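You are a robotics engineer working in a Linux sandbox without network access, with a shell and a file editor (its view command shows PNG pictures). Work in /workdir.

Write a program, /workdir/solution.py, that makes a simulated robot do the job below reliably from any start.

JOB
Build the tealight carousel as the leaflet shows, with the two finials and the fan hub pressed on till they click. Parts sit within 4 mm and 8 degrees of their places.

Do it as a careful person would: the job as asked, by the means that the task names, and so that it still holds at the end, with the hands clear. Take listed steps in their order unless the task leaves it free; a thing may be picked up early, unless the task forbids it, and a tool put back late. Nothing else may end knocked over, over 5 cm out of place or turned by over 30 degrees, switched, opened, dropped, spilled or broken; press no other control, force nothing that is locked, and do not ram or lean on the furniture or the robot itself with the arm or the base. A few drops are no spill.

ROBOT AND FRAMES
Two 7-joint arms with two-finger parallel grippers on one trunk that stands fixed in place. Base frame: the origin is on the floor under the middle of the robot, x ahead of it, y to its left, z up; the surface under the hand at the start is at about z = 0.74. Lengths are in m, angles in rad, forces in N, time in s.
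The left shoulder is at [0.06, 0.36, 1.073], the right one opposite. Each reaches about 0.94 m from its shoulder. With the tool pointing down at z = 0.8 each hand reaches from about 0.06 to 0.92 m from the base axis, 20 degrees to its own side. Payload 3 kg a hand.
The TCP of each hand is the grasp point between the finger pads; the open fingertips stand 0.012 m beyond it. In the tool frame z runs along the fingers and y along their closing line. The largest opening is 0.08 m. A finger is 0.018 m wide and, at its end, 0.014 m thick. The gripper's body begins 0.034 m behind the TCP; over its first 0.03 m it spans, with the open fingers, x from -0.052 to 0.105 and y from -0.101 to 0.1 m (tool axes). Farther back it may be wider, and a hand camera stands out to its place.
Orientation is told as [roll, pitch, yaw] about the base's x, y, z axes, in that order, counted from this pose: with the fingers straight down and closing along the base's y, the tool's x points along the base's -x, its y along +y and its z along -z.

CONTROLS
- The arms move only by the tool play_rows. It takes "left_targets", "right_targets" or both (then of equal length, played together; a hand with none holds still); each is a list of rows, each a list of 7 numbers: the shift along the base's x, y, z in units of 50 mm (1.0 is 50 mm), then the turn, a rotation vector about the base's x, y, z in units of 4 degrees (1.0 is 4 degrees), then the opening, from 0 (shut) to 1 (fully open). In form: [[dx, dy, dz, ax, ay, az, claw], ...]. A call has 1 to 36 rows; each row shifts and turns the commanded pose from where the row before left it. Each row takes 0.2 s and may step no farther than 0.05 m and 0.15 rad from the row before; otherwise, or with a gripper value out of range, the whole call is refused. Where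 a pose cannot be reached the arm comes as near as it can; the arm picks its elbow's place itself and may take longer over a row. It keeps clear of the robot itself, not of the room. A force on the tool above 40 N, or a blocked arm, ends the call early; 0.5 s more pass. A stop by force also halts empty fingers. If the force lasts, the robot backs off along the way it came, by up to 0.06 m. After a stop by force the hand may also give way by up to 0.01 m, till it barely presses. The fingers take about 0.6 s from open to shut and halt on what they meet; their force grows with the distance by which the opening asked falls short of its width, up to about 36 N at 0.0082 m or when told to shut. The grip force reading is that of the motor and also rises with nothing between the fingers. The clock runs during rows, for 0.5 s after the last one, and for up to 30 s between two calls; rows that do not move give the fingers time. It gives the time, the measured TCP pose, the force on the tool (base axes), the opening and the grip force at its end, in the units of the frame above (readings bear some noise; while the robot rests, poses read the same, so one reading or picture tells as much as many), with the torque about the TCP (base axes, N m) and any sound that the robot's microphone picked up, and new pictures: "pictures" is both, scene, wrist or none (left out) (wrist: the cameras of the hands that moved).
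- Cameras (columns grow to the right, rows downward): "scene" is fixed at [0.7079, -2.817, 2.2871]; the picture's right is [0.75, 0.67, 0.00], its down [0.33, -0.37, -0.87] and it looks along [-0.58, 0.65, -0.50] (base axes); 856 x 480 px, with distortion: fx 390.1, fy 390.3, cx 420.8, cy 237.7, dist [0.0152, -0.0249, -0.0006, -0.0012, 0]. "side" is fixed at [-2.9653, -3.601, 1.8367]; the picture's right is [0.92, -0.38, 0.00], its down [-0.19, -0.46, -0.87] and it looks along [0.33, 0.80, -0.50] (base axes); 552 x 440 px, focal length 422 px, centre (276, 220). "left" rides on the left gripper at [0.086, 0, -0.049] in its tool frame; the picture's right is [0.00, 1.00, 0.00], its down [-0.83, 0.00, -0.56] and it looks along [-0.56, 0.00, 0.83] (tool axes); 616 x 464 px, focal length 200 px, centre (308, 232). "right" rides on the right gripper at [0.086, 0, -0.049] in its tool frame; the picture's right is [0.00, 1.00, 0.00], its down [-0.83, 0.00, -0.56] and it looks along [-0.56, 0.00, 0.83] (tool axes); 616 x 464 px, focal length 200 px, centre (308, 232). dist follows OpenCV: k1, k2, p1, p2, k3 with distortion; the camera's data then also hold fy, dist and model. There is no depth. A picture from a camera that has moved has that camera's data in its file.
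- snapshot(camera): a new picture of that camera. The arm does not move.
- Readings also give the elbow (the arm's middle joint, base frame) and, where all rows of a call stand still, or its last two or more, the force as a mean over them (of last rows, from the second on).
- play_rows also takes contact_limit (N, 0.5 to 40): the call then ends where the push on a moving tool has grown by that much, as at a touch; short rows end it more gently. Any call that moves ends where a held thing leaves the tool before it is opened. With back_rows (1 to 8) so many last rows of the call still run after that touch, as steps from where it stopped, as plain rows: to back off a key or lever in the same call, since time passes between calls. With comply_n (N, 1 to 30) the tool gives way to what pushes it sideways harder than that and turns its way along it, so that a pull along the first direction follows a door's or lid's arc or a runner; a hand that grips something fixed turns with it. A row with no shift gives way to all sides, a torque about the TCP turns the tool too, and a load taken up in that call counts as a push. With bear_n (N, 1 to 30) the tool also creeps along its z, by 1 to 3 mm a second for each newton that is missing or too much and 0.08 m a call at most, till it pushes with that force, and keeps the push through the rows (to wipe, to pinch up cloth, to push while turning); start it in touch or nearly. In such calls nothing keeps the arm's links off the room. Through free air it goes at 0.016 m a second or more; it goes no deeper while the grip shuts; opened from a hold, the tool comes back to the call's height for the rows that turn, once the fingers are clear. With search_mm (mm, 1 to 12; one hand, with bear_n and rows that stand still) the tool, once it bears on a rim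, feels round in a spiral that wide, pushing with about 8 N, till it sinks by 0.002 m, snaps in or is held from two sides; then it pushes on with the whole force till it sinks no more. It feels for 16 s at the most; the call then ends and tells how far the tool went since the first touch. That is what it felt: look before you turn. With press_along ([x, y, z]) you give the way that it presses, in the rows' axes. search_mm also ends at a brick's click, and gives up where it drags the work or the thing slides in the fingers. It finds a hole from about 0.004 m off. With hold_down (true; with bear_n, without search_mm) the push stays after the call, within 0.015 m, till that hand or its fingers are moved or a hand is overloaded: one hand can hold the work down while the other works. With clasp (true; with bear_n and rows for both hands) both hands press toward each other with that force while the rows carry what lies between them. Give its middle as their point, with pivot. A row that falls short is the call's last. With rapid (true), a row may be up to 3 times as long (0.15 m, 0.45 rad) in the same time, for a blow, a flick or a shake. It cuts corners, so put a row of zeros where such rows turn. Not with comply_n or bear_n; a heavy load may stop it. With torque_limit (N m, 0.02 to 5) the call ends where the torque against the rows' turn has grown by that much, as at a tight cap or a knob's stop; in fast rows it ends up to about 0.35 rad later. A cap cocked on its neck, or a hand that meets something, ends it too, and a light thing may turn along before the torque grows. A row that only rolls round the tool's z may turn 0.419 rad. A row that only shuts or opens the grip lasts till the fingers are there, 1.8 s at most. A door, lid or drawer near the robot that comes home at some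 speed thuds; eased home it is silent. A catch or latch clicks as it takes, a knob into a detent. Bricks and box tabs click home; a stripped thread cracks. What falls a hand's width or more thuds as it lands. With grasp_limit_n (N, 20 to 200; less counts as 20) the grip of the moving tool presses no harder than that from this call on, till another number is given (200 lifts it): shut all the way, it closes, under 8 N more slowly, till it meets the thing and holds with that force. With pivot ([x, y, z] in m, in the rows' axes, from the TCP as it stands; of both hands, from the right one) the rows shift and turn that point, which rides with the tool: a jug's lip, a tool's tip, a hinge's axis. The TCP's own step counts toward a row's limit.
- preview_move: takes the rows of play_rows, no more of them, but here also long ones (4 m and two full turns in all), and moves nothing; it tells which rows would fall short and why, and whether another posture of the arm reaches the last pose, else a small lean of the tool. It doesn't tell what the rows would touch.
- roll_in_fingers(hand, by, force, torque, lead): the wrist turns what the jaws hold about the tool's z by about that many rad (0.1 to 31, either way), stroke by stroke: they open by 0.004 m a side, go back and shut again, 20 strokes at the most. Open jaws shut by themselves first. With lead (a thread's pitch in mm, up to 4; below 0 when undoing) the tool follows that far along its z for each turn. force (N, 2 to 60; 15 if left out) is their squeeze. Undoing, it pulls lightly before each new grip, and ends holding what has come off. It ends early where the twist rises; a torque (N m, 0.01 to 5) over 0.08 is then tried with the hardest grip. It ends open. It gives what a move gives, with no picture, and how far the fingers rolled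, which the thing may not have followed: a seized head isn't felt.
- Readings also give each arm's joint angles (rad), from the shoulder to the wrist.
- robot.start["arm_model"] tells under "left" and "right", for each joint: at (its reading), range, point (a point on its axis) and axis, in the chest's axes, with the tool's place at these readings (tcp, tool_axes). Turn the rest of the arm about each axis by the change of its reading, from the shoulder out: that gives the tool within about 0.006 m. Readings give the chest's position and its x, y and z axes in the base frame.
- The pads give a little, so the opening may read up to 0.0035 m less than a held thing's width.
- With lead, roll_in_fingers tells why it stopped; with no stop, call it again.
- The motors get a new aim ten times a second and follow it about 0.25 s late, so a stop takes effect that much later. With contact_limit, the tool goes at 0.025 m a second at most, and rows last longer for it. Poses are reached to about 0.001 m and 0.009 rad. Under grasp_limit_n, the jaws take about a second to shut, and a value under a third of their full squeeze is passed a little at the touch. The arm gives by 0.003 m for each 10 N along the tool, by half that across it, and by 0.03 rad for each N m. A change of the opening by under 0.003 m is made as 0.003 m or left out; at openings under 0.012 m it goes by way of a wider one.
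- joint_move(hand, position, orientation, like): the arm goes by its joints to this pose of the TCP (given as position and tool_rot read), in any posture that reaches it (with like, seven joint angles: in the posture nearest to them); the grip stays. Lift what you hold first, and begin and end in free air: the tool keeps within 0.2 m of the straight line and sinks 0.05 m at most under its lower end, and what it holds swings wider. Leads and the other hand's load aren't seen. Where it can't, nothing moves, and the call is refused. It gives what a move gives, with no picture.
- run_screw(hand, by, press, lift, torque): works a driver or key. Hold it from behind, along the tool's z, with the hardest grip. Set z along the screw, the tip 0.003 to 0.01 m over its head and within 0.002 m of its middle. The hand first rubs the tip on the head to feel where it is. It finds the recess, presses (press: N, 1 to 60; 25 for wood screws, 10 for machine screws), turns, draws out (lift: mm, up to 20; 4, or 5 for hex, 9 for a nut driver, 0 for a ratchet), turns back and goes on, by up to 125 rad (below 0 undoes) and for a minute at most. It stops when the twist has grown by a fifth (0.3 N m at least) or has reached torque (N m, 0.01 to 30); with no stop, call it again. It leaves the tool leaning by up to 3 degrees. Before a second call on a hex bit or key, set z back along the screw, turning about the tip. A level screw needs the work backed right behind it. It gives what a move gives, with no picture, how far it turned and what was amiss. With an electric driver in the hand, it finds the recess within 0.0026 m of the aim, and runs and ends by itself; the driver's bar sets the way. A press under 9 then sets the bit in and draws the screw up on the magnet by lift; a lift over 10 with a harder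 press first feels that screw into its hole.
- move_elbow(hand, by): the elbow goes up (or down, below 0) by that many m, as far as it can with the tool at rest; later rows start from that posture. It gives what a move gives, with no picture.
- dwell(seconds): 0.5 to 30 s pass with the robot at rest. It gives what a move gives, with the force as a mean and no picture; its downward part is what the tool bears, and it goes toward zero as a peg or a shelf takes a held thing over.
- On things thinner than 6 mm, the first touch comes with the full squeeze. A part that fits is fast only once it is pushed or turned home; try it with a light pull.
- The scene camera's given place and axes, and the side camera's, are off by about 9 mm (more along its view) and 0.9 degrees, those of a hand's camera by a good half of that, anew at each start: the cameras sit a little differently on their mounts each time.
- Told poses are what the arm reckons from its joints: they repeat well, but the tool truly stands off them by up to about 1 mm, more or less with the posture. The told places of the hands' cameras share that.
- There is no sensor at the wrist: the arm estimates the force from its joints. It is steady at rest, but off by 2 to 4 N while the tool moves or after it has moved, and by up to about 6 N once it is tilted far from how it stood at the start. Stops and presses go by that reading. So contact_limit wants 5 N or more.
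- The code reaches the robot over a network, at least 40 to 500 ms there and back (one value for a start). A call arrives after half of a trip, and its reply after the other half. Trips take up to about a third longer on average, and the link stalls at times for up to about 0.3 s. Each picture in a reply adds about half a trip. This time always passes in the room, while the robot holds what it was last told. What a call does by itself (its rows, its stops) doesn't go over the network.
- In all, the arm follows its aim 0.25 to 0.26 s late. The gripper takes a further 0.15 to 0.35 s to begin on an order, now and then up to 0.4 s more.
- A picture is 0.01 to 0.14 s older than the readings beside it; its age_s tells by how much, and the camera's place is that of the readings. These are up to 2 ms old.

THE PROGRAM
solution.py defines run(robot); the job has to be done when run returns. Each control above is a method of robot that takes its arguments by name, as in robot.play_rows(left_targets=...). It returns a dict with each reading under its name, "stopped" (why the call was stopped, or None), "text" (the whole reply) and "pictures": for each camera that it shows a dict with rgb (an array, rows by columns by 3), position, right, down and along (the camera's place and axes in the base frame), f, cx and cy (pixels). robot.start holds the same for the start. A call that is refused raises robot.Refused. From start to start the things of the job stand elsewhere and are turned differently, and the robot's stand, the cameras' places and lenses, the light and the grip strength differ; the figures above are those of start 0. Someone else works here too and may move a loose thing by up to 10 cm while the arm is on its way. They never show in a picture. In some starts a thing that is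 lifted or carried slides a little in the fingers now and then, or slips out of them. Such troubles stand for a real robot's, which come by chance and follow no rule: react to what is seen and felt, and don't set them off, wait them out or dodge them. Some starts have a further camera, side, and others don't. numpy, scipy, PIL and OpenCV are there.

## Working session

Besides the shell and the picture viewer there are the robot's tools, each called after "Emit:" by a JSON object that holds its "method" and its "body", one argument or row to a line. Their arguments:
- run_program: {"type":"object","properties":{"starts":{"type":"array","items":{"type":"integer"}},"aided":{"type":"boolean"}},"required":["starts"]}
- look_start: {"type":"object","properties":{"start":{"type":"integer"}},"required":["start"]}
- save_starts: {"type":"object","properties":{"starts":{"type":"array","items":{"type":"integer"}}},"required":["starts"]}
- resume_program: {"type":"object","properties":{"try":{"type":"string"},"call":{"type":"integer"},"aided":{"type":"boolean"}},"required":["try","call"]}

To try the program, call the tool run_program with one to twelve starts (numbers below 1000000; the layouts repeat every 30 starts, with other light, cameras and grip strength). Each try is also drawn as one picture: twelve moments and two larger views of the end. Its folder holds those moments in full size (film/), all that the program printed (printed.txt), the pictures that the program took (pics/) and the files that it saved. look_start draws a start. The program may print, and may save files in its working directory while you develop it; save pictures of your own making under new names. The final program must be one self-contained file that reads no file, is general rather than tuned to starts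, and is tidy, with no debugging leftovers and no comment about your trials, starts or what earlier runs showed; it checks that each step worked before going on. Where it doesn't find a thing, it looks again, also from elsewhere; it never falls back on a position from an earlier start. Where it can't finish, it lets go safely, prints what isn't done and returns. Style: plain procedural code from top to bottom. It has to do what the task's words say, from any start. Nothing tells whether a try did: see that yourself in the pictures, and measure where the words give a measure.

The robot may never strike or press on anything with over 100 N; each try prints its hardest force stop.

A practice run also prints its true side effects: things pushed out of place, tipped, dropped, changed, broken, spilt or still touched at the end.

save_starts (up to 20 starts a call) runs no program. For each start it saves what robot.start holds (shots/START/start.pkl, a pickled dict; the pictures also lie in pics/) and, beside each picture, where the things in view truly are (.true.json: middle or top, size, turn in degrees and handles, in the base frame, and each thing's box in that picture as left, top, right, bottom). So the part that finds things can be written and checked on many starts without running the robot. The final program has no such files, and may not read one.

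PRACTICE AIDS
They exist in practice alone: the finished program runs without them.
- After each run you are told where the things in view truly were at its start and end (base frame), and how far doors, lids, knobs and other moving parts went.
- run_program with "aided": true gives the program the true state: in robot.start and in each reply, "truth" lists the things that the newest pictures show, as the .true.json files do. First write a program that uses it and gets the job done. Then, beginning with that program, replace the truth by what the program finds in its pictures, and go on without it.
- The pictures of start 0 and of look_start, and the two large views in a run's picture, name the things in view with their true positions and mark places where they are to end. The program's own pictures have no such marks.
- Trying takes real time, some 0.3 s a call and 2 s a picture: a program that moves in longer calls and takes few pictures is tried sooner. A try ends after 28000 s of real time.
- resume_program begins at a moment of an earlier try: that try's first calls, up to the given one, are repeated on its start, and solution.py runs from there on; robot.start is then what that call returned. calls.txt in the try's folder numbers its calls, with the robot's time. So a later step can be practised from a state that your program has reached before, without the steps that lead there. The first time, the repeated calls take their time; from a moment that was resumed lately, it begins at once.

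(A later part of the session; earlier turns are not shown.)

Emit:
{"method": "run_program", "body": {
  "starts": [185,186,187,188,189,190,191,192,193,194,195,196]
}}

```text
start 185: the program ran to its end; ended at 1522 s after 857 calls; force stops 0; side effects: none; picture: runs/055_start185/film.png
truly, at the start (base frame, m): carousel base middle [0.527, 0.151, 0.75], turned -85.0 degrees; carousel turntable middle [0.579, -0.17, 0.817], turned -91.0 degrees; green wooden tree middle [0.464, -0.103, 0.778], turned -91.0 degrees; green wooden tree middle [0.548, -0.275, 0.768], turned -88.0 degrees; green wooden tree middle [0.461, -0.209, 0.778], turned -91.0 degrees; turned pillar middle [0.612, -0.013, 0.808], turned -91.0 degrees; turned pillar middle [0.611, -0.069, 0.808], turned -91.0 degrees; cross beam middle [0.488, 0.383, 0.772], turned 0.0 degrees; fan vane middle [0.368, 0.479, 0.775], turned 90.0 degrees; fan vane middle [0.416, 0.479, 0.775], turned 90.0 degrees; fan vane middle [0.464, 0.479, 0.775], turned 90.0 degrees; fan vane middle [0.512, 0.479, 0.775], turned 90.0 degrees; fan vane middle [0.56, 0.479, 0.775], turned 90.0 degrees; fan vane middle [0.608, 0.479, 0.775], turned 90.0 degrees; cream tealight middle [0.32, 0.326, 0.759], turned -88.0 degrees; cream tealight middle [0.453, 0.322, 0.766], turned -90.0 degrees
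truly, at the end (base frame, m): carousel base middle [0.527, 0.151, 0.75], turned -85.0 degrees; carousel turntable middle [0.528, 0.151, 0.819], turned -86.0 degrees; green wooden tree middle [0.545, 0.125, 0.794], turned -73.0 degrees; green wooden tree middle [0.541, 0.179, 0.794], turned -56.0 degrees; green wooden tree middle [0.497, 0.148, 0.794], turned 4.0 degrees; turned pillar middle [0.521, 0.23, 0.81], turned -70.0 degrees; turned pillar middle [0.534, 0.071, 0.81], turned -87.0 degrees; cross beam middle [0.528, 0.15, 0.861], turned -85.0 degrees; fan vane middle [0.588, 0.121, 0.908], turned -26.0 degrees; fan vane middle [0.532, 0.084, 0.909], turned -86.0 degrees; fan vane middle [0.524, 0.217, 0.909], turned 94.0 degrees; fan vane middle [0.584, 0.187, 0.909], turned 34.0 degrees; fan vane middle [0.468, 0.18, 0.909], turned 154.0 degrees; fan vane middle [0.472, 0.113, 0.909], turned -147.0 degrees; cream tealight middle [0.581, 0.203, 0.761], turned -90.0 degrees; cream tealight middle [0.467, 0.192, 0.761], turned -115.0 degrees
The carousel is built.

start 186: the program ran to its end; ended at 1712 s after 786 calls; force stops 0; side effects: none; picture: runs/055_start186/film.png
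truly, at the start (base frame, m): carousel base middle [0.519, 0.015, 0.75], turned -91.0 degrees; carousel turntable middle [0.57, -0.315, 0.817], turned -90.0 degrees; green wooden tree middle [0.453, -0.25, 0.778], turned -90.0 degrees; green wooden tree middle [0.453, -0.303, 0.778], turned -90.0 degrees; green wooden tree middle [0.508, -0.424, 0.768], turned 147.0 degrees; turned pillar middle [0.6, -0.157, 0.808], turned -90.0 degrees; turned pillar middle [0.6, -0.213, 0.808], turned -90.0 degrees; cross beam middle [0.493, 0.246, 0.772], turned -1.0 degrees; fan vane middle [0.375, 0.344, 0.775], turned 89.0 degrees; fan vane middle [0.423, 0.343, 0.775], turned 89.0 degrees; fan vane middle [0.471, 0.342, 0.775], turned 89.0 degrees; fan vane middle [0.519, 0.342, 0.775], turned 89.0 degrees; fan vane middle [0.567, 0.341, 0.775], turned 89.0 degrees; fan vane middle [0.615, 0.34, 0.775], turned 89.0 degrees; cream tealight middle [0.367, 0.181, 0.766], turned 24.0 degrees; cream tealight middle [0.45, 0.139, 0.759], turned 0.0 degrees
truly, at the end (base frame, m): carousel base middle [0.523, 0.017, 0.75], turned -97.0 degrees; carousel turntable middle [0.523, 0.017, 0.819], turned -95.0 degrees; green wooden tree middle [0.541, 0.042, 0.794], turned -41.0 degrees; green wooden tree middle [0.536, -0.011, 0.794], turned 173.0 degrees; green wooden tree middle [0.493, 0.02, 0.794], turned -98.0 degrees; turned pillar middle [0.533, 0.097, 0.81], turned -37.0 degrees; turned pillar middle [0.513, -0.062, 0.81], turned -70.0 degrees; cross beam middle [0.523, 0.017, 0.861], turned -97.0 degrees; fan vane middle [0.578, -0.022, 0.909], turned -36.0 degrees; fan vane middle [0.516, -0.049, 0.909], turned -96.0 degrees; fan vane middle [0.53, 0.084, 0.909],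 turned 84.0 degrees; fan vane middle [0.469, 0.057, 0.909], turned 144.0 degrees; fan vane middle [0.585, 0.045, 0.909], turned 24.0 degrees; fan vane middle [0.462, -0.01, 0.909], turned -156.0 degrees; cream tealight middle [0.574, -0.037, 0.761], turned -14.0 degrees; cream tealight middle [0.461, -0.022, 0.761], turned -19.0 degrees
The carousel is built.

start 187: the program ran to its end; ended at 1162 s after 682 calls; force stops 0; side effects: none; picture: runs/055_start187/film.png
truly, at the start (base frame, m): carousel base middle [0.537, 0.119, 0.75], turned -93.0 degrees; carousel turntable middle [0.62, -0.215, 0.817], turned -90.0 degrees; green wooden tree middle [0.503, -0.15, 0.778], turned -90.0 degrees; green wooden tree middle [0.503, -0.203, 0.778], turned -90.0 degrees; green wooden tree middle [0.438, -0.307, 0.768], turned 45.0 degrees; turned pillar middle [0.65, -0.057, 0.808], turned -90.0 degrees; turned pillar middle [0.65, -0.113, 0.808], turned -90.0 degrees; cross beam middle [0.547, 0.362, 0.772], turned 6.0 degrees; fan vane middle [0.418, 0.445, 0.775], turned 96.0 degrees; fan vane middle [0.466, 0.45, 0.775], turned 96.0 degrees; fan vane middle [0.513, 0.455, 0.775], turned 96.0 degrees; fan vane middle [0.561, 0.46, 0.775], turned 96.0 degrees; fan vane middle [0.609, 0.465, 0.775], turned 96.0 degrees; fan vane middle [0.657, 0.469, 0.775], turned 96.0 degrees; cream tealight middle [0.457, 0.272, 0.766], turned 113.0 degrees; cream tealight middle [0.518, 0.298, 0.766], turned -84.0 degrees
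truly, at the end (base frame, m): carousel base middle [0.538, 0.119, 0.75], turned -94.0 degrees; carousel turntable middle [0.538, 0.119, 0.819], turned -95.0 degrees; green wooden tree middle [0.556, 0.144, 0.794], turned 101.0 degrees; green wooden tree middle [0.551, 0.091, 0.794], turned 54.0 degrees; green wooden tree middle [0.507, 0.122, 0.794], turned 116.0 degrees; turned pillar middle [0.533, 0.039, 0.81], turned -78.0 degrees; turned pillar middle [0.543, 0.199, 0.81], turned -46.0 degrees; cross beam middle [0.538, 0.119, 0.861], turned -93.0 degrees; fan vane middle [0.595, 0.082, 0.908], turned -33.0 degrees; fan vane middle [0.535, 0.052, 0.909], turned -93.0 degrees; fan vane middle [0.542, 0.185, 0.909], turned 87.0 degrees; fan vane middle [0.483, 0.155, 0.909], turned 147.0 degrees; fan vane middle [0.598, 0.149, 0.908], turned 27.0 degrees; fan vane middle [0.479, 0.088, 0.909], turned -153.0 degrees; cream tealight middle [0.478, 0.074, 0.761], turned 94.0 degrees; cream tealight middle [0.598, 0.163, 0.761], turned -88.0 degrees
The carousel is built.

start 188: the program ran to its end; ended at 1195 s after 674 calls; force stops 0; side effects: none; picture: runs/055_start188/film.png
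truly, at the start (base frame, m): carousel base middle [0.652, 0.105, 0.75], turned -89.0 degrees; carousel turntable middle [0.67, -0.215, 0.817], turned -90.0 degrees; green wooden tree middle [0.506, -0.302, 0.768], turned -93.0 degrees; green wooden tree middle [0.553, -0.203, 0.778], turned -90.0 degrees; green wooden tree middle [0.55, -0.326, 0.768], turned -147.0 degrees; turned pillar middle [0.7, -0.057, 0.808], turned -90.0 degrees; turned pillar middle [0.7, -0.113, 0.808], turned -90.0 degrees; cross beam middle [0.591, 0.349, 0.772], turned 1.0 degrees; fan vane middle [0.469, 0.442, 0.775], turned 91.0 degrees; fan vane middle [0.518, 0.443, 0.775], turned 91.0 degrees; fan vane middle [0.566, 0.444, 0.775], turned 91.0 degrees; fan vane middle [0.614, 0.445, 0.775], turned 91.0 degrees; fan vane middle [0.662, 0.446, 0.775], turned 91.0 degrees; fan vane middle [0.709, 0.447, 0.775], turned 91.0 degrees; cream tealight middle [0.461, 0.276, 0.766], turned 36.0 degrees; cream tealight middle [0.558, 0.287, 0.766], turned -89.0 degrees
truly, at the end (base frame, m): carousel base middle [0.653, 0.105, 0.75], turned -89.0 degrees; carousel turntable middle [0.653, 0.105, 0.819], turned -89.0 degrees; green wooden tree middle [0.669, 0.078, 0.794], turned 119.0 degrees; green wooden tree middle [0.668, 0.132, 0.794], turned 121.0 degrees; green wooden tree middle [0.622, 0.104, 0.794], turned -40.0 degrees; turned pillar middle [0.652, 0.185, 0.81], turned -58.0 degrees; turned pillar middle [0.654, 0.025, 0.81], turned -74.0 degrees; cross beam middle [0.653, 0.105, 0.861], turned -89.0 degrees; fan vane middle [0.597, 0.069, 0.909], turned -148.0 degrees; fan vane middle [0.713, 0.074, 0.908], turned -28.0 degrees; fan vane middle [0.657, 0.038, 0.909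], turned -88.0 degrees; fan vane middle [0.711, 0.14, 0.908], turned 32.0 degrees; fan vane middle [0.652, 0.172, 0.909], turned 92.0 degrees; fan vane middle [0.595, 0.136, 0.909], turned 152.0 degrees; cream tealight middle [0.71, 0.153, 0.761], turned 37.0 degrees; cream tealight middle [0.71, 0.057, 0.761], turned -76.0 degrees
The carousel is built.

start 189: the program ran to its end; ended at 1247 s after 701 calls; force stops 0; side effects: none; picture: runs/055_start189/film.png
truly, at the start (base frame, m): carousel base middle [0.529, 0.051, 0.75], turned -94.0 degrees; carousel turntable middle [0.62, -0.265, 0.817], turned -90.0 degrees; green wooden tree middle [0.503, -0.2, 0.778], turned -90.0 degrees; green wooden tree middle [0.476, -0.354, 0.768], turned 41.0 degrees; green wooden tree middle [0.503, -0.306, 0.778], turned -90.0 degrees; turned pillar middle [0.65, -0.107, 0.808], turned -90.0 degrees; turned pillar middle [0.65, -0.163, 0.808], turned -90.0 degrees; cross beam middle [0.538, 0.283, 0.772], turned 0.0 degrees; fan vane middle [0.418, 0.379, 0.775], turned 90.0 degrees; fan vane middle [0.466, 0.379, 0.775], turned 90.0 degrees; fan vane middle [0.514, 0.379, 0.775], turned 90.0 degrees; fan vane middle [0.562, 0.379, 0.775], turned 90.0 degrees; fan vane middle [0.61, 0.379, 0.775], turned 90.0 degrees; fan vane middle [0.658, 0.379, 0.775], turned 90.0 degrees; cream tealight middle [0.44, 0.208, 0.766], turned 104.0 degrees; cream tealight middle [0.515, 0.186, 0.759], turned -7.0 degrees
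truly, at the end (base frame, m): carousel base middle [0.532, 0.047, 0.75], turned -96.0 degrees; carousel turntable middle [0.532, 0.046, 0.819], turned -98.0 degrees; green wooden tree middle [0.543, 0.018, 0.794], turned 172.0 degrees; green wooden tree middle [0.501, 0.051, 0.794], turned -101.0 degrees; green wooden tree middle [0.551, 0.071, 0.794], turned -54.0 degrees; turned pillar middle [0.523, -0.033, 0.81], turned -76.0 degrees; turned pillar middle [0.54, 0.126, 0.81], turned -36.0 degrees; cross beam middle [0.532, 0.047, 0.861], turned -96.0 degrees; fan vane middle [0.586, 0.005, 0.908], turned -37.0 degrees; fan vane middle [0.48, 0.086, 0.909], turned 143.0 degrees; fan vane middle [0.594, 0.072, 0.908], turned 23.0 degrees; fan vane middle [0.541, 0.112, 0.909], turned 83.0 degrees; fan vane middle [0.471, 0.02, 0.909], turned -157.0 degrees; fan vane middle [0.524, -0.021, 0.908], turned -97.0 degrees; cream tealight middle [0.48, 0.099, 0.761], turned 85.0 degrees; cream tealight middle [0.594, 0.088, 0.761], turned -7.0 degrees
The carousel is built.

start 190: the program ran to its end; ended at 1067 s after 682 calls; force stops 0; side effects: none; picture: runs/055_start190/film.png
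truly, at the start (base frame, m): carousel base middle [0.428, 0.109, 0.75], turned -81.0 degrees; carousel turntable middle [0.52, -0.215, 0.817], turned -90.0 degrees; green wooden tree middle [0.339, -0.319, 0.768], turned 128.0 degrees; green wooden tree middle [0.403, -0.203, 0.778], turned -90.0 degrees; green wooden tree middle [0.403, -0.256, 0.778], turned -90.0 degrees; turned pillar middle [0.55, -0.057, 0.808], turned -90.0 degrees; turned pillar middle [0.55, -0.113, 0.808], turned -90.0 degrees; cross beam middle [0.437, 0.335, 0.772], turned 0.0 degrees; fan vane middle [0.316, 0.43, 0.775], turned 90.0 degrees; fan vane middle [0.364, 0.43, 0.775], turned 90.0 degrees; fan vane middle [0.412, 0.431, 0.775], turned 90.0 degrees; fan vane middle [0.46, 0.431, 0.775], turned 90.0 degrees; fan vane middle [0.508, 0.431, 0.775], turned 90.0 degrees; fan vane middle [0.556, 0.431, 0.775], turned 90.0 degrees; cream tealight middle [0.269, 0.342, 0.759], turned 93.0 degrees; cream tealight middle [0.402, 0.274, 0.766], turned -90.0 degrees
truly, at the end (base frame, m): carousel base middle [0.428, 0.109, 0.75], turned -81.0 degrees; carousel turntable middle [0.429, 0.109, 0.819], turned -82.0 degrees; green wooden tree middle [0.398, 0.105, 0.794], turned -121.0 degrees; green wooden tree middle [0.448, 0.084, 0.794], turned -7.0 degrees; green wooden tree middle [0.441, 0.138, 0.794], turned -53.0 degrees; turned pillar middle [0.416, 0.188, 0.81], turned -35.0 degrees; turned pillar middle [0.441, 0.03, 0.81], turned -83.0 degrees; cross beam middle [0.429, 0.109, 0.861], turned -81.0 degrees; fan vane middle [0.377, 0.067, 0.909], turned -142.0 degrees; fan vane middle [0.367, 0.133, 0.909], turned 158.0 degrees; fan vane middle [0.482, 0.15, 0.909],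 turned 39.0 degrees; fan vane middle [0.42, 0.175, 0.909], turned 99.0 degrees; fan vane middle [0.439, 0.042, 0.908], turned -82.0 degrees; fan vane middle [0.492, 0.084, 0.908], turned -22.0 degrees; cream tealight middle [0.365, 0.147, 0.761], turned 3.0 degrees; cream tealight middle [0.38, 0.053, 0.761], turned -126.0 degrees
The carousel is built.

start 191: the program ran to its end; ended at 1302 s after 680 calls; force stops 0; side effects: none; picture: runs/055_start191/film.png
truly, at the start (base frame, m): carousel base middle [0.666, 0.086, 0.75], turned -90.0 degrees; carousel turntable middle [0.73, -0.229, 0.817], turned -91.0 degrees; green wooden tree middle [0.614, -0.163, 0.778], turned -91.0 degrees; green wooden tree middle [0.613, -0.216, 0.778], turned -91.0 degrees; green wooden tree middle [0.613, -0.269, 0.778], turned -91.0 degrees; turned pillar middle [0.762, -0.072, 0.808], turned -91.0 degrees; turned pillar middle [0.762, -0.128, 0.808], turned -91.0 degrees; cross beam middle [0.647, 0.342, 0.772], turned 3.0 degrees; fan vane middle [0.522, 0.431, 0.775], turned 93.0 degrees; fan vane middle [0.57, 0.434, 0.775], turned 93.0 degrees; fan vane middle [0.618, 0.436, 0.775], turned 93.0 degrees; fan vane middle [0.665, 0.439, 0.775], turned 93.0 degrees; fan vane middle [0.713, 0.442, 0.775], turned 93.0 degrees; fan vane middle [0.761, 0.444, 0.775], turned 93.0 degrees; cream tealight middle [0.504, 0.234, 0.758], turned 103.0 degrees; cream tealight middle [0.626, 0.259, 0.766], turned -71.0 degrees
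truly, at the end (base frame, m): carousel base middle [0.668, 0.085, 0.75], turned -91.0 degrees; carousel turntable middle [0.668, 0.085, 0.819], turned -93.0 degrees; green wooden tree middle [0.685, 0.111, 0.794], turned 118.0 degrees; green wooden tree middle [0.682, 0.058, 0.794], turned 158.0 degrees; green wooden tree middle [0.637, 0.086, 0.794], turned -2.0 degrees; turned pillar middle [0.666, 0.005, 0.81], turned -92.0 degrees; turned pillar middle [0.67, 0.165, 0.81], turned -70.0 degrees; cross beam middle [0.668, 0.085, 0.861], turned -92.0 degrees; fan vane middle [0.727, 0.117, 0.909], turned 29.0 degrees; fan vane middle [0.725, 0.051, 0.909], turned -31.0 degrees; fan vane middle [0.67, 0.152, 0.909], turned 89.0 degrees; fan vane middle [0.611, 0.12, 0.909], turned 149.0 degrees; fan vane middle [0.609, 0.053, 0.909], turned -151.0 degrees; fan vane middle [0.667, 0.019, 0.909], turned -91.0 degrees; cream tealight middle [0.726, 0.131, 0.761], turned 113.0 degrees; cream tealight middle [0.613, 0.134, 0.761], turned -72.0 degrees
The carousel is built.

start 192: the program ran to its end; ended at 1240 s after 702 calls; force stops 0; side effects: none; picture: runs/055_start192/film.png
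truly, at the start (base frame, m): carousel base middle [0.504, 0.057, 0.75], turned -92.0 degrees; carousel turntable middle [0.588, -0.257, 0.817], turned -87.0 degrees; green wooden tree middle [0.468, -0.197, 0.778], turned -87.0 degrees; green wooden tree middle [0.566, -0.37, 0.768], turned 39.0 degrees; green wooden tree middle [0.473, -0.303, 0.778], turned -87.0 degrees; turned pillar middle [0.611, -0.097, 0.808], turned -87.0 degrees; turned pillar middle [0.613, -0.153, 0.808], turned -87.0 degrees; cross beam middle [0.483, 0.281, 0.772], turned -2.0 degrees; fan vane middle [0.366, 0.381, 0.775], turned 88.0 degrees; fan vane middle [0.414, 0.379, 0.775], turned 88.0 degrees; fan vane middle [0.462, 0.377, 0.775], turned 88.0 degrees; fan vane middle [0.51, 0.376, 0.775], turned 88.0 degrees; fan vane middle [0.558, 0.374, 0.775], turned 88.0 degrees; fan vane middle [0.606, 0.372, 0.775], turned 88.0 degrees; cream tealight middle [0.346, 0.214, 0.766], turned 31.0 degrees; cream tealight middle [0.419, 0.2, 0.766], turned -53.0 degrees
truly, at the end (base frame, m): carousel base middle [0.507, 0.056, 0.75], turned -95.0 degrees; carousel turntable middle [0.507, 0.056, 0.819], turned -96.0 degrees; green wooden tree middle [0.52, 0.027, 0.794], turned 69.0 degrees; green wooden tree middle [0.476, 0.06, 0.794], turned 139.0 degrees; green wooden tree middle [0.525, 0.081, 0.794], turned -64.0 degrees; turned pillar middle [0.514, 0.136, 0.81], turned -45.0 degrees; turned pillar middle [0.5, -0.024, 0.81], turned -63.0 degrees; cross beam middle [0.507, 0.056, 0.861], turned -95.0 degrees; fan vane middle [0.561, 0.016, 0.909], turned -36.0 degrees; fan vane middle [0.499, -0.011, 0.908], turned -96.0 degrees; fan vane middle [0.568, 0.082, 0.909],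 turned 24.0 degrees; fan vane middle [0.446, 0.029, 0.909], turned -156.0 degrees; fan vane middle [0.515, 0.122, 0.909], turned 84.0 degrees; fan vane middle [0.453, 0.095, 0.909], turned 143.0 degrees; cream tealight middle [0.446, 0.013, 0.761], turned 12.0 degrees; cream tealight middle [0.56, 0.003, 0.761], turned -58.0 degrees
The carousel is built.

start 193: the program ran to its end; ended at 1051 s after 647 calls; force stops 0; side effects: none; picture: runs/055_start193/film.png
truly, at the start (base frame, m): carousel base middle [0.484, -0.005, 0.75], turned -93.0 degrees; carousel turntable middle [0.57, -0.315, 0.817], turned -90.0 degrees; green wooden tree middle [0.453, -0.25, 0.778], turned -90.0 degrees; green wooden tree middle [0.453, -0.303, 0.778], turned -90.0 degrees; green wooden tree middle [0.427, -0.422, 0.768], turned 4.0 degrees; turned pillar middle [0.6, -0.157, 0.808], turned -90.0 degrees; turned pillar middle [0.6, -0.213, 0.808], turned -90.0 degrees; cross beam middle [0.491, 0.235, 0.772], turned -2.0 degrees; fan vane middle [0.375, 0.335, 0.775], turned 88.0 degrees; fan vane middle [0.423, 0.333, 0.775], turned 88.0 degrees; fan vane middle [0.471, 0.331, 0.775], turned 88.0 degrees; fan vane middle [0.519, 0.329, 0.775], turned 88.0 degrees; fan vane middle [0.567, 0.328, 0.775], turned 88.0 degrees; fan vane middle [0.615, 0.326, 0.775], turned 88.0 degrees; cream tealight middle [0.391, 0.137, 0.758], turned -91.0 degrees; cream tealight middle [0.472, 0.186, 0.766], turned 6.0 degrees
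truly, at the end (base frame, m): carousel base middle [0.484, -0.005, 0.75], turned -93.0 degrees; carousel turntable middle [0.484, -0.005, 0.819], turned -95.0 degrees; green wooden tree middle [0.453, -0.002, 0.794], turned -4.0 degrees; green wooden tree middle [0.497, -0.033, 0.794], turned 175.0 degrees; green wooden tree middle [0.502, 0.021, 0.794], turned 60.0 degrees; turned pillar middle [0.488, 0.075, 0.81], turned -33.0 degrees; turned pillar middle [0.481, -0.085, 0.81], turned -79.0 degrees; cross beam middle [0.484, -0.005, 0.861], turned -93.0 degrees; fan vane middle [0.479, -0.071, 0.909], turned -94.0 degrees; fan vane middle [0.489, 0.062, 0.909], turned 86.0 degrees; fan vane middle [0.429, 0.033, 0.909], turned 146.0 degrees; fan vane middle [0.539, -0.042, 0.909], turned -34.0 degrees; fan vane middle [0.544, 0.025, 0.909], turned 26.0 degrees; fan vane middle [0.424, -0.034, 0.909], turned -154.0 degrees; cream tealight middle [0.429, 0.045, 0.761], turned -91.0 degrees; cream tealight middle [0.543, 0.04, 0.761], turned -12.0 degrees
The carousel is built.

start 194: the program ran to its end; ended at 1234 s after 691 calls; force stops 0; side effects: none; picture: runs/055_start194/film.png
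truly, at the start (base frame, m): carousel base middle [0.623, 0.058, 0.75], turned -92.0 degrees; carousel turntable middle [0.67, -0.265, 0.817], turned -90.0 degrees; green wooden tree middle [0.553, -0.2, 0.778], turned -90.0 degrees; green wooden tree middle [0.553, -0.253, 0.778], turned -90.0 degrees; green wooden tree middle [0.518, -0.358, 0.768], turned 21.0 degrees; turned pillar middle [0.7, -0.107, 0.808], turned -90.0 degrees; turned pillar middle [0.7, -0.163, 0.808], turned -90.0 degrees; cross beam middle [0.589, 0.28, 0.772], turned 1.0 degrees; fan vane middle [0.468, 0.374, 0.775], turned 91.0 degrees; fan vane middle [0.516, 0.375, 0.775], turned 91.0 degrees; fan vane middle [0.564, 0.376, 0.775], turned 91.0 degrees; fan vane middle [0.612, 0.376, 0.775], turned 91.0 degrees; fan vane middle [0.66, 0.377, 0.775], turned 91.0 degrees; fan vane middle [0.708, 0.377, 0.775], turned 91.0 degrees; cream tealight middle [0.492, 0.201, 0.766], turned 90.0 degrees; cream tealight middle [0.555, 0.219, 0.766], turned -89.0 degrees
truly, at the end (base frame, m): carousel base middle [0.624, 0.058, 0.75], turned -92.0 degrees; carousel turntable middle [0.624, 0.058, 0.819], turned -94.0 degrees; green wooden tree middle [0.642, 0.084, 0.794], turned -81.0 degrees; green wooden tree middle [0.638, 0.03, 0.794], turned 175.0 degrees; green wooden tree middle [0.593, 0.06, 0.794], turned 93.0 degrees; turned pillar middle [0.622, -0.022, 0.81], turned -77.0 degrees; turned pillar middle [0.626, 0.138, 0.81], turned -77.0 degrees; cross beam middle [0.624, 0.058, 0.861], turned -91.0 degrees; fan vane middle [0.682, 0.023, 0.908], turned -31.0 degrees; fan vane middle [0.623, -0.009, 0.909], turned -91.0 degrees; fan vane middle [0.684, 0.09, 0.908], turned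 29.0 degrees; fan vane middle [0.627, 0.125, 0.909], turned 89.0 degrees; fan vane middle [0.568, 0.093, 0.909], turned 149.0 degrees; fan vane middle [0.566, 0.026, 0.909], turned -151.0 degrees; cream tealight middle [0.68, 0.008, 0.761], turned 77.0 degrees; cream tealight middle [0.566, 0.011, 0.761], turned -106.0 degrees
The carousel is built.

start 195: the program ran to its end; ended at 1134 s after 672 calls; force stops 0; side effects: none; picture: runs/055_start195/film.png
truly, at the start (base frame, m): carousel base middle [0.668, 0.11, 0.75], turned -90.0 degrees; carousel turntable middle [0.72, -0.215, 0.817], turned -90.0 degrees; green wooden tree middle [0.603, -0.15, 0.778], turned -90.0 degrees; green wooden tree middle [0.603, -0.203, 0.778], turned -90.0 degrees; green wooden tree middle [0.64, -0.325, 0.768], turned -85.0 degrees; turned pillar middle [0.75, -0.057, 0.808], turned -90.0 degrees; turned pillar middle [0.75, -0.113, 0.808], turned -90.0 degrees; cross beam middle [0.638, 0.333, 0.772], turned 0.0 degrees; fan vane middle [0.518, 0.429, 0.775], turned 90.0 degrees; fan vane middle [0.566, 0.429, 0.775], turned 90.0 degrees; fan vane middle [0.614, 0.429, 0.775], turned 90.0 degrees; fan vane middle [0.662, 0.429, 0.775], turned 90.0 degrees; fan vane middle [0.71, 0.429, 0.775], turned 90.0 degrees; fan vane middle [0.758, 0.429, 0.775], turned 90.0 degrees; cream tealight middle [0.49, 0.281, 0.766], turned 5.0 degrees; cream tealight middle [0.603, 0.272, 0.766], turned -90.0 degrees
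truly, at the end (base frame, m): carousel base middle [0.669, 0.11, 0.75], turned -90.0 degrees; carousel turntable middle [0.669, 0.11, 0.819], turned -92.0 degrees; green wooden tree middle [0.685, 0.137, 0.794], turned 120.0 degrees; green wooden tree middle [0.684, 0.083, 0.794], turned 178.0 degrees; green wooden tree middle [0.638, 0.111, 0.794], turned 18.0 degrees; turned pillar middle [0.669, 0.19, 0.81], turned -75.0 degrees; turned pillar middle [0.669, 0.03, 0.81], turned -74.0 degrees; cross beam middle [0.669, 0.11, 0.861], turned -90.0 degrees; fan vane middle [0.727, 0.144, 0.908], turned 30.0 degrees; fan vane middle [0.728, 0.077, 0.908], turned -30.0 degrees; fan vane middle [0.612, 0.076, 0.909], turned -150.0 degrees; fan vane middle [0.669, 0.177, 0.909], turned 90.0 degrees; fan vane middle [0.612, 0.143, 0.909], turned 150.0 degrees; fan vane middle [0.67, 0.043, 0.909], turned -90.0 degrees; cream tealight middle [0.726, 0.062, 0.761], turned -11.0 degrees; cream tealight middle [0.726, 0.157, 0.761], turned -91.0 degrees
The carousel is built.

start 196: the program ran to its end; ended at 1404 s after 707 calls; force stops 0; side effects: none; picture: runs/055_start196/film.png
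truly, at the start (base frame, m): carousel base middle [0.581, 0.009, 0.75], turned -89.0 degrees; carousel turntable middle [0.62, -0.315, 0.817], turned -90.0 degrees; green wooden tree middle [0.503, -0.25, 0.778], turned -90.0 degrees; green wooden tree middle [0.576, -0.425, 0.768], turned -148.0 degrees; green wooden tree middle [0.503, -0.356, 0.778], turned -90.0 degrees; turned pillar middle [0.65, -0.157, 0.808], turned -90.0 degrees; turned pillar middle [0.65, -0.213, 0.808], turned -90.0 degrees; cross beam middle [0.538, 0.233, 0.772], turned 0.0 degrees; fan vane middle [0.418, 0.329, 0.775], turned 90.0 degrees; fan vane middle [0.466, 0.329, 0.775], turned 90.0 degrees; fan vane middle [0.514, 0.329, 0.775], turned 90.0 degrees; fan vane middle [0.562, 0.329, 0.775], turned 90.0 degrees; fan vane middle [0.61, 0.329, 0.775], turned 90.0 degrees; fan vane middle [0.658, 0.329, 0.775], turned 90.0 degrees; cream tealight middle [0.401, 0.153, 0.766], turned 19.0 degrees; cream tealight middle [0.497, 0.154, 0.766], turned -143.0 degrees
truly, at the end (base frame, m): carousel base middle [0.583, 0.011, 0.75], turned -92.0 degrees; carousel turntable middle [0.583, 0.011, 0.819], turned -92.0 degrees; green wooden tree middle [0.6, 0.037, 0.794], turned -61.0 degrees; green wooden tree middle [0.553, 0.012, 0.794], turned -8.0 degrees; green wooden tree middle [0.598, -0.016, 0.794], turned -168.0 degrees; turned pillar middle [0.581, -0.069, 0.81], turned -78.0 degrees; turned pillar middle [0.586, 0.091, 0.81], turned -78.0 degrees; cross beam middle [0.584, 0.011, 0.861], turned -92.0 degrees; fan vane middle [0.641, -0.024, 0.909], turned -31.0 degrees; fan vane middle [0.582, -0.056, 0.909], turned -91.0 degrees; fan vane middle [0.641, 0.043, 0.909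], turned 29.0 degrees; fan vane middle [0.526, 0.045, 0.909], turned 149.0 degrees; fan vane middle [0.584, 0.077, 0.909], turned 89.0 degrees; fan vane middle [0.525, -0.022, 0.909], turned -151.0 degrees; cream tealight middle [0.529, 0.059, 0.761], turned 25.0 degrees; cream tealight middle [0.526, -0.035, 0.761], turned -162.0 degrees
The carousel is built.
```

```bash
cd /workdir; cp solution.py v/dev_055.py; for r in runs/055_*; do echo "$r $(grep -c snap $r/notes.txt) snaps: $(grep 'SAY' $r/notes.txt | cut -c5-60 | sed 's/ at call//' | tr '\n' ';')"; done; grep -h "felt" runs/055_*/notes.txt | wc -l; cat slips.py | head -30
```

```text
runs/055_start185 3 snaps: setback tealight 140 shunt;setback tealight 198 shunt;setback tealight 231 shunt;setback tree 350 ;drag tree 403 [0.023, -0.039, 0.0];drag tree 427 [0.023, -0.039, 0.0];setback tree 461 shunt;
runs/055_start186 3 snaps: setback tealight 112 ;setback tealight 197 shunt;drag finial 448 [0.045, 0.0, 0.0];setback finial 483 shunt;
runs/055_start187 3 snaps: setback tealight 167 shunt;
runs/055_start188 3 snaps: setback tealight 165 ;
runs/055_start189 3 snaps: setback tealight 129 ;setback tealight 185 shunt;
runs/055_start190 3 snaps: setback tealight 168 shunt;
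runs/055_start191 3 snaps: setback tealight 167 shunt;
runs/055_start192 3 snaps: setback tealight 135 ;setback tree 248 ;
runs/055_start193 3 snaps: 
runs/055_start194 3 snaps: setback tealight 84 ;setback tealight 158 ;
runs/055_start195 3 snaps: setback finial 417 ;
runs/055_start196 3 snaps: setback tealight 168 shunt;setback tealight 200 shunt;
15
import glob,re,sys
n=0
for f in sorted(glob.glob('/workdir/runs/0*/notes.txt')):
    run=f.split('/')[-2]
    if run[:3] not in sys.argv[1:]: continue
    L=open(f).read().splitlines(); kind=None; n+=1; out=[]
    for i,l in enumerate(L):
        if l.startswith('CHECKPOINT'): kind=l.split()[2]
        if 'held thing left' in l:
            row=re.search(r'row (\d+)',l).group(1); pos=re.search(r't=\S+ (\[.*?\])',l).group(1)
            c=next((x for x in L[i:] if x.startswith('  cand '+kind) and x.endswith('True') and float(x.split('good ')[1].split()[0])>0.6),'')
            m=re.search(r'\] (\d+) score.*low (\S+)',c)
            out.append('%s r%s/%s z%.2f ->%s'%(kind,row,l.split()[3],eval(pos)[2],m and m.groups()))
    if out: print(run,'; '.join(out))
print(n,'runs')
```

```bash
cd /workdir && python3 slips.py 055; echo; n=$(grep -n "CHECKPOINT.*finial" runs/055_start186/notes.txt | cut -d: -f1 | head -1); sed -n "$n,\$p" runs/055_start186/notes.txt | grep "^choose\|SAY\|CHECK\|locate\|searched\|insert\|inspect\|preview\|True$" | cut -c1-170 | head -60; grep "cand finial" runs/055_start186/notes.txt | head -8
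```

```text
055_start185 tree r7/23 z0.90 ->('104', '1.8')
055_start186 tealight r8/14 z0.82 ->('0', '0.2')
055_start188 tealight r4/17 z0.85 ->('0', '18.3')
055_start192 tree r6/22 z0.89 ->('0', '8.4')
055_start194 tealight r14/22 z0.86 ->('0', '1.2')
12 runs

CHECKPOINT 436 finial real 920
choose finial roll 0 inf
choose finial roll 0 1.1 left [0.433, -0.166, 0.771, -100.0, 0.0, 0.0] [0.515, -0.061, 0.88, -81.29, 0.0, 0.0] tilt 0
choose finial roll 0 inf
choose finial roll 0 1.16 left [0.546, 0.2, 0.773, -60.0, 0.0, 0.0] [0.515, -0.061, 0.88, -81.29, 0.0, 0.0] tilt 0
choose finial roll 0 inf
choose finial roll 0 1.16 left [0.438, 0.201, 0.773, -60.0, 0.0, 0.0] [0.515, -0.061, 0.88, -81.29, 0.0, 0.0] tilt 0
choose finial roll 0 inf
choose finial roll 0 1.08 right [0.487, -0.254, 0.771, 60.0, 0.0, 0.0] [0.515, -0.061, 0.88, 83.71, 0.0, 0.0] tilt 0
choose finial roll 0 inf
choose finial roll 0 inf
choose finial roll 0 1.1 left [0.433, -0.166, 0.771, -100.0, 0.0, 0.0] [0.515, -0.061, 0.88, -81.29, 0.0, 0.0] tilt 0
choose finial roll 0 inf
choose finial roll 0 1.16 left [0.546, 0.2, 0.773, -60.0, 0.0, 0.0] [0.515, -0.061, 0.88, -81.29, 0.0, 0.0] tilt 0
choose finial roll 0 inf
choose finial roll 0 1.16 left [0.438, 0.201, 0.773, -60.0, 0.0, 0.0] [0.515, -0.061, 0.88, -81.29, 0.0, 0.0] tilt 0
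choose finial roll 0 inf
choose finial roll 0 1.08 right [0.487, -0.254, 0.771, 60.0, 0.0, 0.0] [0.515, -0.061, 0.88, 83.71, 0.0, 0.0] tilt 0
choose finial roll 0 inf
choose finial roll 11 inf
choose finial roll 0 1.1 left [0.433, -0.166, 0.771, -100.0, 0.0, 0.0] [0.515, -0.061, 0.88, -81.29, 0.0, 0.0] tilt 0
choose finial roll 11 inf
choose finial roll 0 1.16 left [0.546, 0.2, 0.773, -60.0, 0.0, 0.0] [0.515, -0.061, 0.88, -81.29, 0.0, 0.0] tilt 0
choose finial roll 11 inf
choose finial roll 0 1.16 left [0.438, 0.201, 0.773, -60.0, 0.0, 0.0] [0.515, -0.061, 0.88, -81.29, 0.0, 0.0] tilt 0
choose finial roll 11 inf
choose finial roll 0 1.08 right [0.487, -0.254, 0.771, 60.0, 0.0, 0.0] [0.515, -0.061, 0.88, 83.71, 0.0, 0.0] tilt 0
choose finial roll 11 inf
choose finial roll 11 inf
choose finial roll 0 1.1 left [0.433, -0.166, 0.771, -100.0, 0.0, 0.0] [0.515, -0.061, 0.88, -81.29, 0.0, 0.0] tilt 0
choose finial roll 11 inf
choose finial roll 0 1.16 left [0.546, 0.2, 0.773, -60.0, 0.0, 0.0] [0.515, -0.061, 0.88, -81.29, 0.0, 0.0] tilt 0
choose finial roll 11 inf
choose finial roll 0 1.16 left [0.438, 0.201, 0.773, -60.0, 0.0, 0.0] [0.515, -0.061, 0.88, -81.29, 0.0, 0.0] tilt 0
choose finial roll 11 inf
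choose finial roll 0 1.08 right [0.487, -0.254, 0.771, 60.0, 0.0, 0.0] [0.515, -0.061, 0.88, 83.71, 0.0, 0.0] tilt 0
choose finial roll 11 inf
choose finial roll -11 inf
choose finial roll 0 1.1 left [0.433, -0.166, 0.771, -100.0, 0.0, 0.0] [0.515, -0.061, 0.88, -81.29, 0.0, 0.0] tilt 0
choose finial roll -11 inf
choose finial roll 0 1.16 left [0.546, 0.2, 0.773, -60.0, 0.0, 0.0] [0.515, -0.061, 0.88, -81.29, 0.0, 0.0] tilt 0
choose finial roll -11 inf
choose finial roll 0 1.16 left [0.438, 0.201, 0.773, -60.0, 0.0, 0.0] [0.515, -0.061, 0.88, -81.29, 0.0, 0.0] tilt 0
choose finial roll -11 inf
choose finial roll 0 1.08 right [0.487, -0.254, 0.771, 60.0, 0.0, 0.0] [0.515, -0.061, 0.88, 83.71, 0.0, 0.0] tilt 0
choose finial roll -11 inf
choose finial roll -11 inf
choose finial roll 0 1.1 left [0.433, -0.166, 0.771, -100.0, 0.0, 0.0] [0.515, -0.061, 0.88, -81.29, 0.0, 0.0] tilt 0
choose finial roll -11 inf
choose finial roll 0 1.16 left [0.546, 0.2, 0.773, -60.0, 0.0, 0.0] [0.515, -0.061, 0.88, -81.29, 0.0, 0.0] tilt 0
choose finial roll -11 inf
choose finial roll 0 1.16 left [0.438, 0.201, 0.773, -60.0, 0.0, 0.0] [0.515, -0.061, 0.88, -81.29, 0.0, 0.0] tilt 0
choose finial roll -11 inf
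choose finial roll 0 1.08 right [0.487, -0.254, 0.771, 60.0, 0.0, 0.0] [0.515, -0.061, 0.88, 83.71, 0.0, 0.0] tilt 0
choose finial roll -11 inf
choose finial roll 24 inf
choose finial roll 0 1.1 left [0.433, -0.166, 0.771, -100.0, 0.0, 0.0] [0.515, -0.061, 0.88, -81.29, 0.0, 0.0] tilt 0
choose finial roll 24 inf
choose finial roll 0 1.16 left [0.546, 0.2, 0.773, -60.0, 0.0, 0.0] [0.515, -0.061, 0.88, -81.29, 0.0, 0.0] tilt 0
choose finial roll 24 inf
  cand finial False [-135.4904, -260.719, 6.8444] 0 score 0.77 good 0.79 low 16.5 True
  cand finial False [-135.7009, -201.9795, 6.7638] 0 score 0.75 good 0.63 low 16.4 True
  cand finial False [-135.8668, -202.1559, 6.507] 0 score 0.71 good 0.65 low 16.1 True
  cand finial False [-135.5528, -201.828, 7.018] 0 score 0.73 good 0.63 low 16.6 True
  cand finial False [-135.5765, -201.8603, 6.9773] 0 score 0.73 good 0.62 low 16.6 True
  cand finial False [-135.8346, -202.1174, 6.5868] 0 score 0.70 good 0.64 low 16.2 True
  cand finial False [-136.5284, -202.8911, 5.4956] 0 score 0.36 good 0.68 low 15.1 True
  cand finial False [-135.2695, -201.5146, 7.4667] 0 score 0.41 good 0.62 low 17.1 True
```

```bash
cd /workdir && n=$(grep -n "CHECKPOINT.*finial" runs/055_start186/notes.txt | cut -d: -f1 | head -1); sed -n "$n,\$p" runs/055_start186/notes.txt | grep -v "^choose finial roll.*inf\|^choose finial roll 0 1.[01]" | grep "^choose\|SAY\|CHECK\|locate\|searched\|insert\|inspect\|preview\|True$\|bear" | cut -c1-170 | head -40; echo; for r in runs/055_* runs/039_* runs/038_*; do echo -n "$(grep -m12 'cand finial' $r/notes.txt | awk '$NF=="True"{print $(NF-1)}' | head -2 | tr '\n' '/') "; done; echo; for r in runs/055_*; do echo -n "$(grep -m12 'cand vane' $r/notes.txt | awk '$NF=="True"{print $(NF-1)}' | head -6 | tr '\n' '/') ";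 done
```

```text
CHECKPOINT 436 finial real 920
locate finial 2 0.89 [-1.3, -0.0, 1.9, 0.0, 0.0, 0.0] [0.3821, -0.2455, 0.7561] tilt 0.0
SAY drag finial at call 448 [0.045, 0.0, 0.0]
  #449 p r 8 {'bear_n': 6, 'press_along': [0, 0, -1]} t=1010.7 [0.3798, -0.2508, 0.7936] [0.1, 12.0, 60.3] F [2.4, 0.6, 5.6] w 0.0 29.6    
  #450 p r 26 {'bear_n': 6, 'press_along': [0, 0, -1]} t=1016.8 [0.4313, -0.2507, 0.779] [-0.2, 12.0, 59.8] F [1.3, 0.5, -0.4] w 0.0 29.4    
  cand finial False [-126.5015, -266.7611, 8.3533] 0 score 0.86 good 0.49 low 15.9 True
  cand finial False [-125.754, -266.8532, 7.5265] 0 score 0.83 good 0.49 low 15.1 True
  cand finial False [-126.4628, -267.3128, 9.5352] 0 score 0.80 good 0.46 low 17.1 True
  cand finial False [-125.14, -266.9079, 6.1566] 0 score 0.70 good 0.50 low 13.7 True
  cand finial False [-125.4547, -266.745, 6.4683] 0 score 0.68 good 0.47 low 14.0 True
  cand finial False [-126.1695, -266.6227, 8.0686] 0 score 0.84 good 0.47 low 15.6 True
  cand finial False [-125.5159, -266.9005, 6.5222] 0 score 0.69 good 0.49 low 14.1 True
  cand finial False [-126.7719, -267.4115, 8.9449] 0 score 0.76 good 0.51 low 16.5 True
  cand finial True [-123.1044, -267.5407, 5.1212] 92 score 0.79 good 0.80 low 15.6 True
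searched [0.3822, -0.2454, 0.7664] 4 {'hub': 1, 'finial': 2, 'tree': 3, 'turntable': 1, 'pillar': 2, 'beam': 1, 'vane': 6, 'tealight': 4}
CHECKPOINT 463 finial real 1004
choose finial roll 0 4.83 right [0.398, -0.249, 0.772, 169.069, -17.195, 0.0] [0.491, -0.351, 0.772, -70.931, 60.0, -0.0] tilt 15
locate finial 2 0.69 [0.0, 0.7, 1.3, 0.9, 1.0, -1.3] [0.3901, -0.2467, 0.7646] tilt 93.3
inspect finial 0.9 [3.1, -1.0, -0.1, 0.1, 7.7, -0.2]
SAY setback finial at call 483 shunt
locate tray 4 0.75 [-1.1, -0.9, -1.6, 0.0, 0.0, 0.3] [0.4864, -0.2548, 0.7541] tilt 0.0
  cand finial False [-34.1886, -365.4208, 8.3219] 0 score 0.78 good 0.78 low 15.9 True
searched [0.4869, -0.3414, 0.7734] 4 {'hub': 1, 'finial': 2, 'tree': 3, 'turntable': 1, 'pillar': 2, 'beam': 1, 'vane': 6, 'tealight': 4}
CHECKPOINT 495 finial real 1030
choose finial roll 0 0.98 right [0.487, -0.254, 0.771, 60.0, 0.0, 0.0] [0.515, -0.061, 0.88, 83.71, 0.0, 0.0] tilt 0
choose finial roll 0 0.97 right [0.384, 0.202, 0.773, 100.0, 0.0, 0.0] [0.515, -0.061, 0.88, 83.71, 0.0, 0.0] tilt 0
choose finial roll 0 0.98 right [0.542, -0.342, 0.771, 40.0, 0.0, 0.0] [0.515, -0.061, 0.88, 83.71, 0.0, 0.0] tilt 0
locate finial 2 0.74 [-0.7, 1.5, 0.2, 0.0, 0.0, 0.0] [0.4884, -0.3458, 0.7559] tilt 0.0
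inspect finial 0.87 [-1.4, -0.8, -1.7, 0.0, -5.3, 0.0]
inspect finial 0.68 [0.7, 0.1, 0.2, -0.1, 3.1, -0.0]
  #519 p r 18 {'bear_n': 10, 'press_along': [0, 0, -1]} t=1162.1 [0.5133, -0.0637, 0.88] [0.0, 1.8, 83.6] F [1.4, -0.4, 9.7] w 0.0148 37.7    
inserted finial [1.4064, 0.3708, 1.6182]
  #520 p r 12 {'bear_n': 15, 'press_along': [0, 0, -1]} t=1165.4 [0.5138, -0.0636, 0.879] [0.0, 1.7, 83.6] F [0.3, 0.4, 16.0] w 0.0148 38.0  {'heard': 'snap'}  
CHECKPOINT 522 finial real 1064
locate tray 4 0.75 [0.4, -2.9, -1.2, 0.0, 0.0, 0.1] [0.4879, -0.2568, 0.7544] tilt 0.0
  cand finial False [-141.0791, -205.3282, 7.8623] 0 score 0.78 good 0.91 low 15.4 True
searched [0.3824, -0.1875, 0.7632] 4 {'hub': 1, 'finial': 2, 'tree': 3, 'turntable': 1, 'pillar': 2, 'beam': 1, 'vane': 6, 'tealight': 4}
CHECKPOINT 534 finial real 1098
choose finial roll 0 1.3 left [0.382, -0.187, 0.77, -105.0, 0.0, 0.0] [0.532, 0.098, 0.88, -81.29, 0.0, 0.0] tilt 0
locate finial 2 0.71 [1.4, 2.4, 1.6, 0.0, 0.0, -0.0] [0.3837, -0.1848, 0.7569] tilt 0.0

17.7/18.0/ 16.5/16.4/ 18.9/18.6/ 18.9/18.7/ 18.4/19.4/ 18.4/18.8/ 18.3/18.5/ 18.2/18.2/ 18.9/19.1/ 18.8/19.6/ 18.6/18.5/ 18.7/18.7/ 19.5/18.7/ 17.7/18.0/ 17.6/17.6/ 18.7/18.7/ 18.5/18.6/ 19.0/19.4/ 18.9/18.7/ 18.7/18.8/ 18.8/18.2/ 19.0/18.9/ 19.0/19.1/ 18.5/18.4/ 18.7/18.8/ 18.6/18.2/ 18.8/18.9/ 19.2/19.2/  18.8/18.5/ 18.1/18.1/ 19.2/18.7/ 19.2/19.3/ 19.0/18.9/ 19.6/20.2/ 18.8/18.9/ 
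23.9/24.5/24.4/24.6/24.8/24.1/ 22.8/24.7/24.8/24.4/25.3/24.8/ 24.1/24.3/24.3/24.5/24.7/24.6/ 23.8/24.2/23.8/24.6/25.7/24.9/ 24.7/25.5/24.3/24.6/24.7/25.0/ 24.1/23.5/23.9/24.1/22.9/24.3/ 24.2/24.5/24.6/24.6/24.5/24.8/ 24.2/24.1/23.7/24.1/23.7/24.2/ 23.7/23.6/24.6/24.3/24.9/25.0/ 24.4/24.5/24.5/24.5/25.0/24.8/ 24.9/24.9/25.2/25.1/24.6/25.3/ 25.1/25.3/24.7/24.8/25.6/25.5/ 
```

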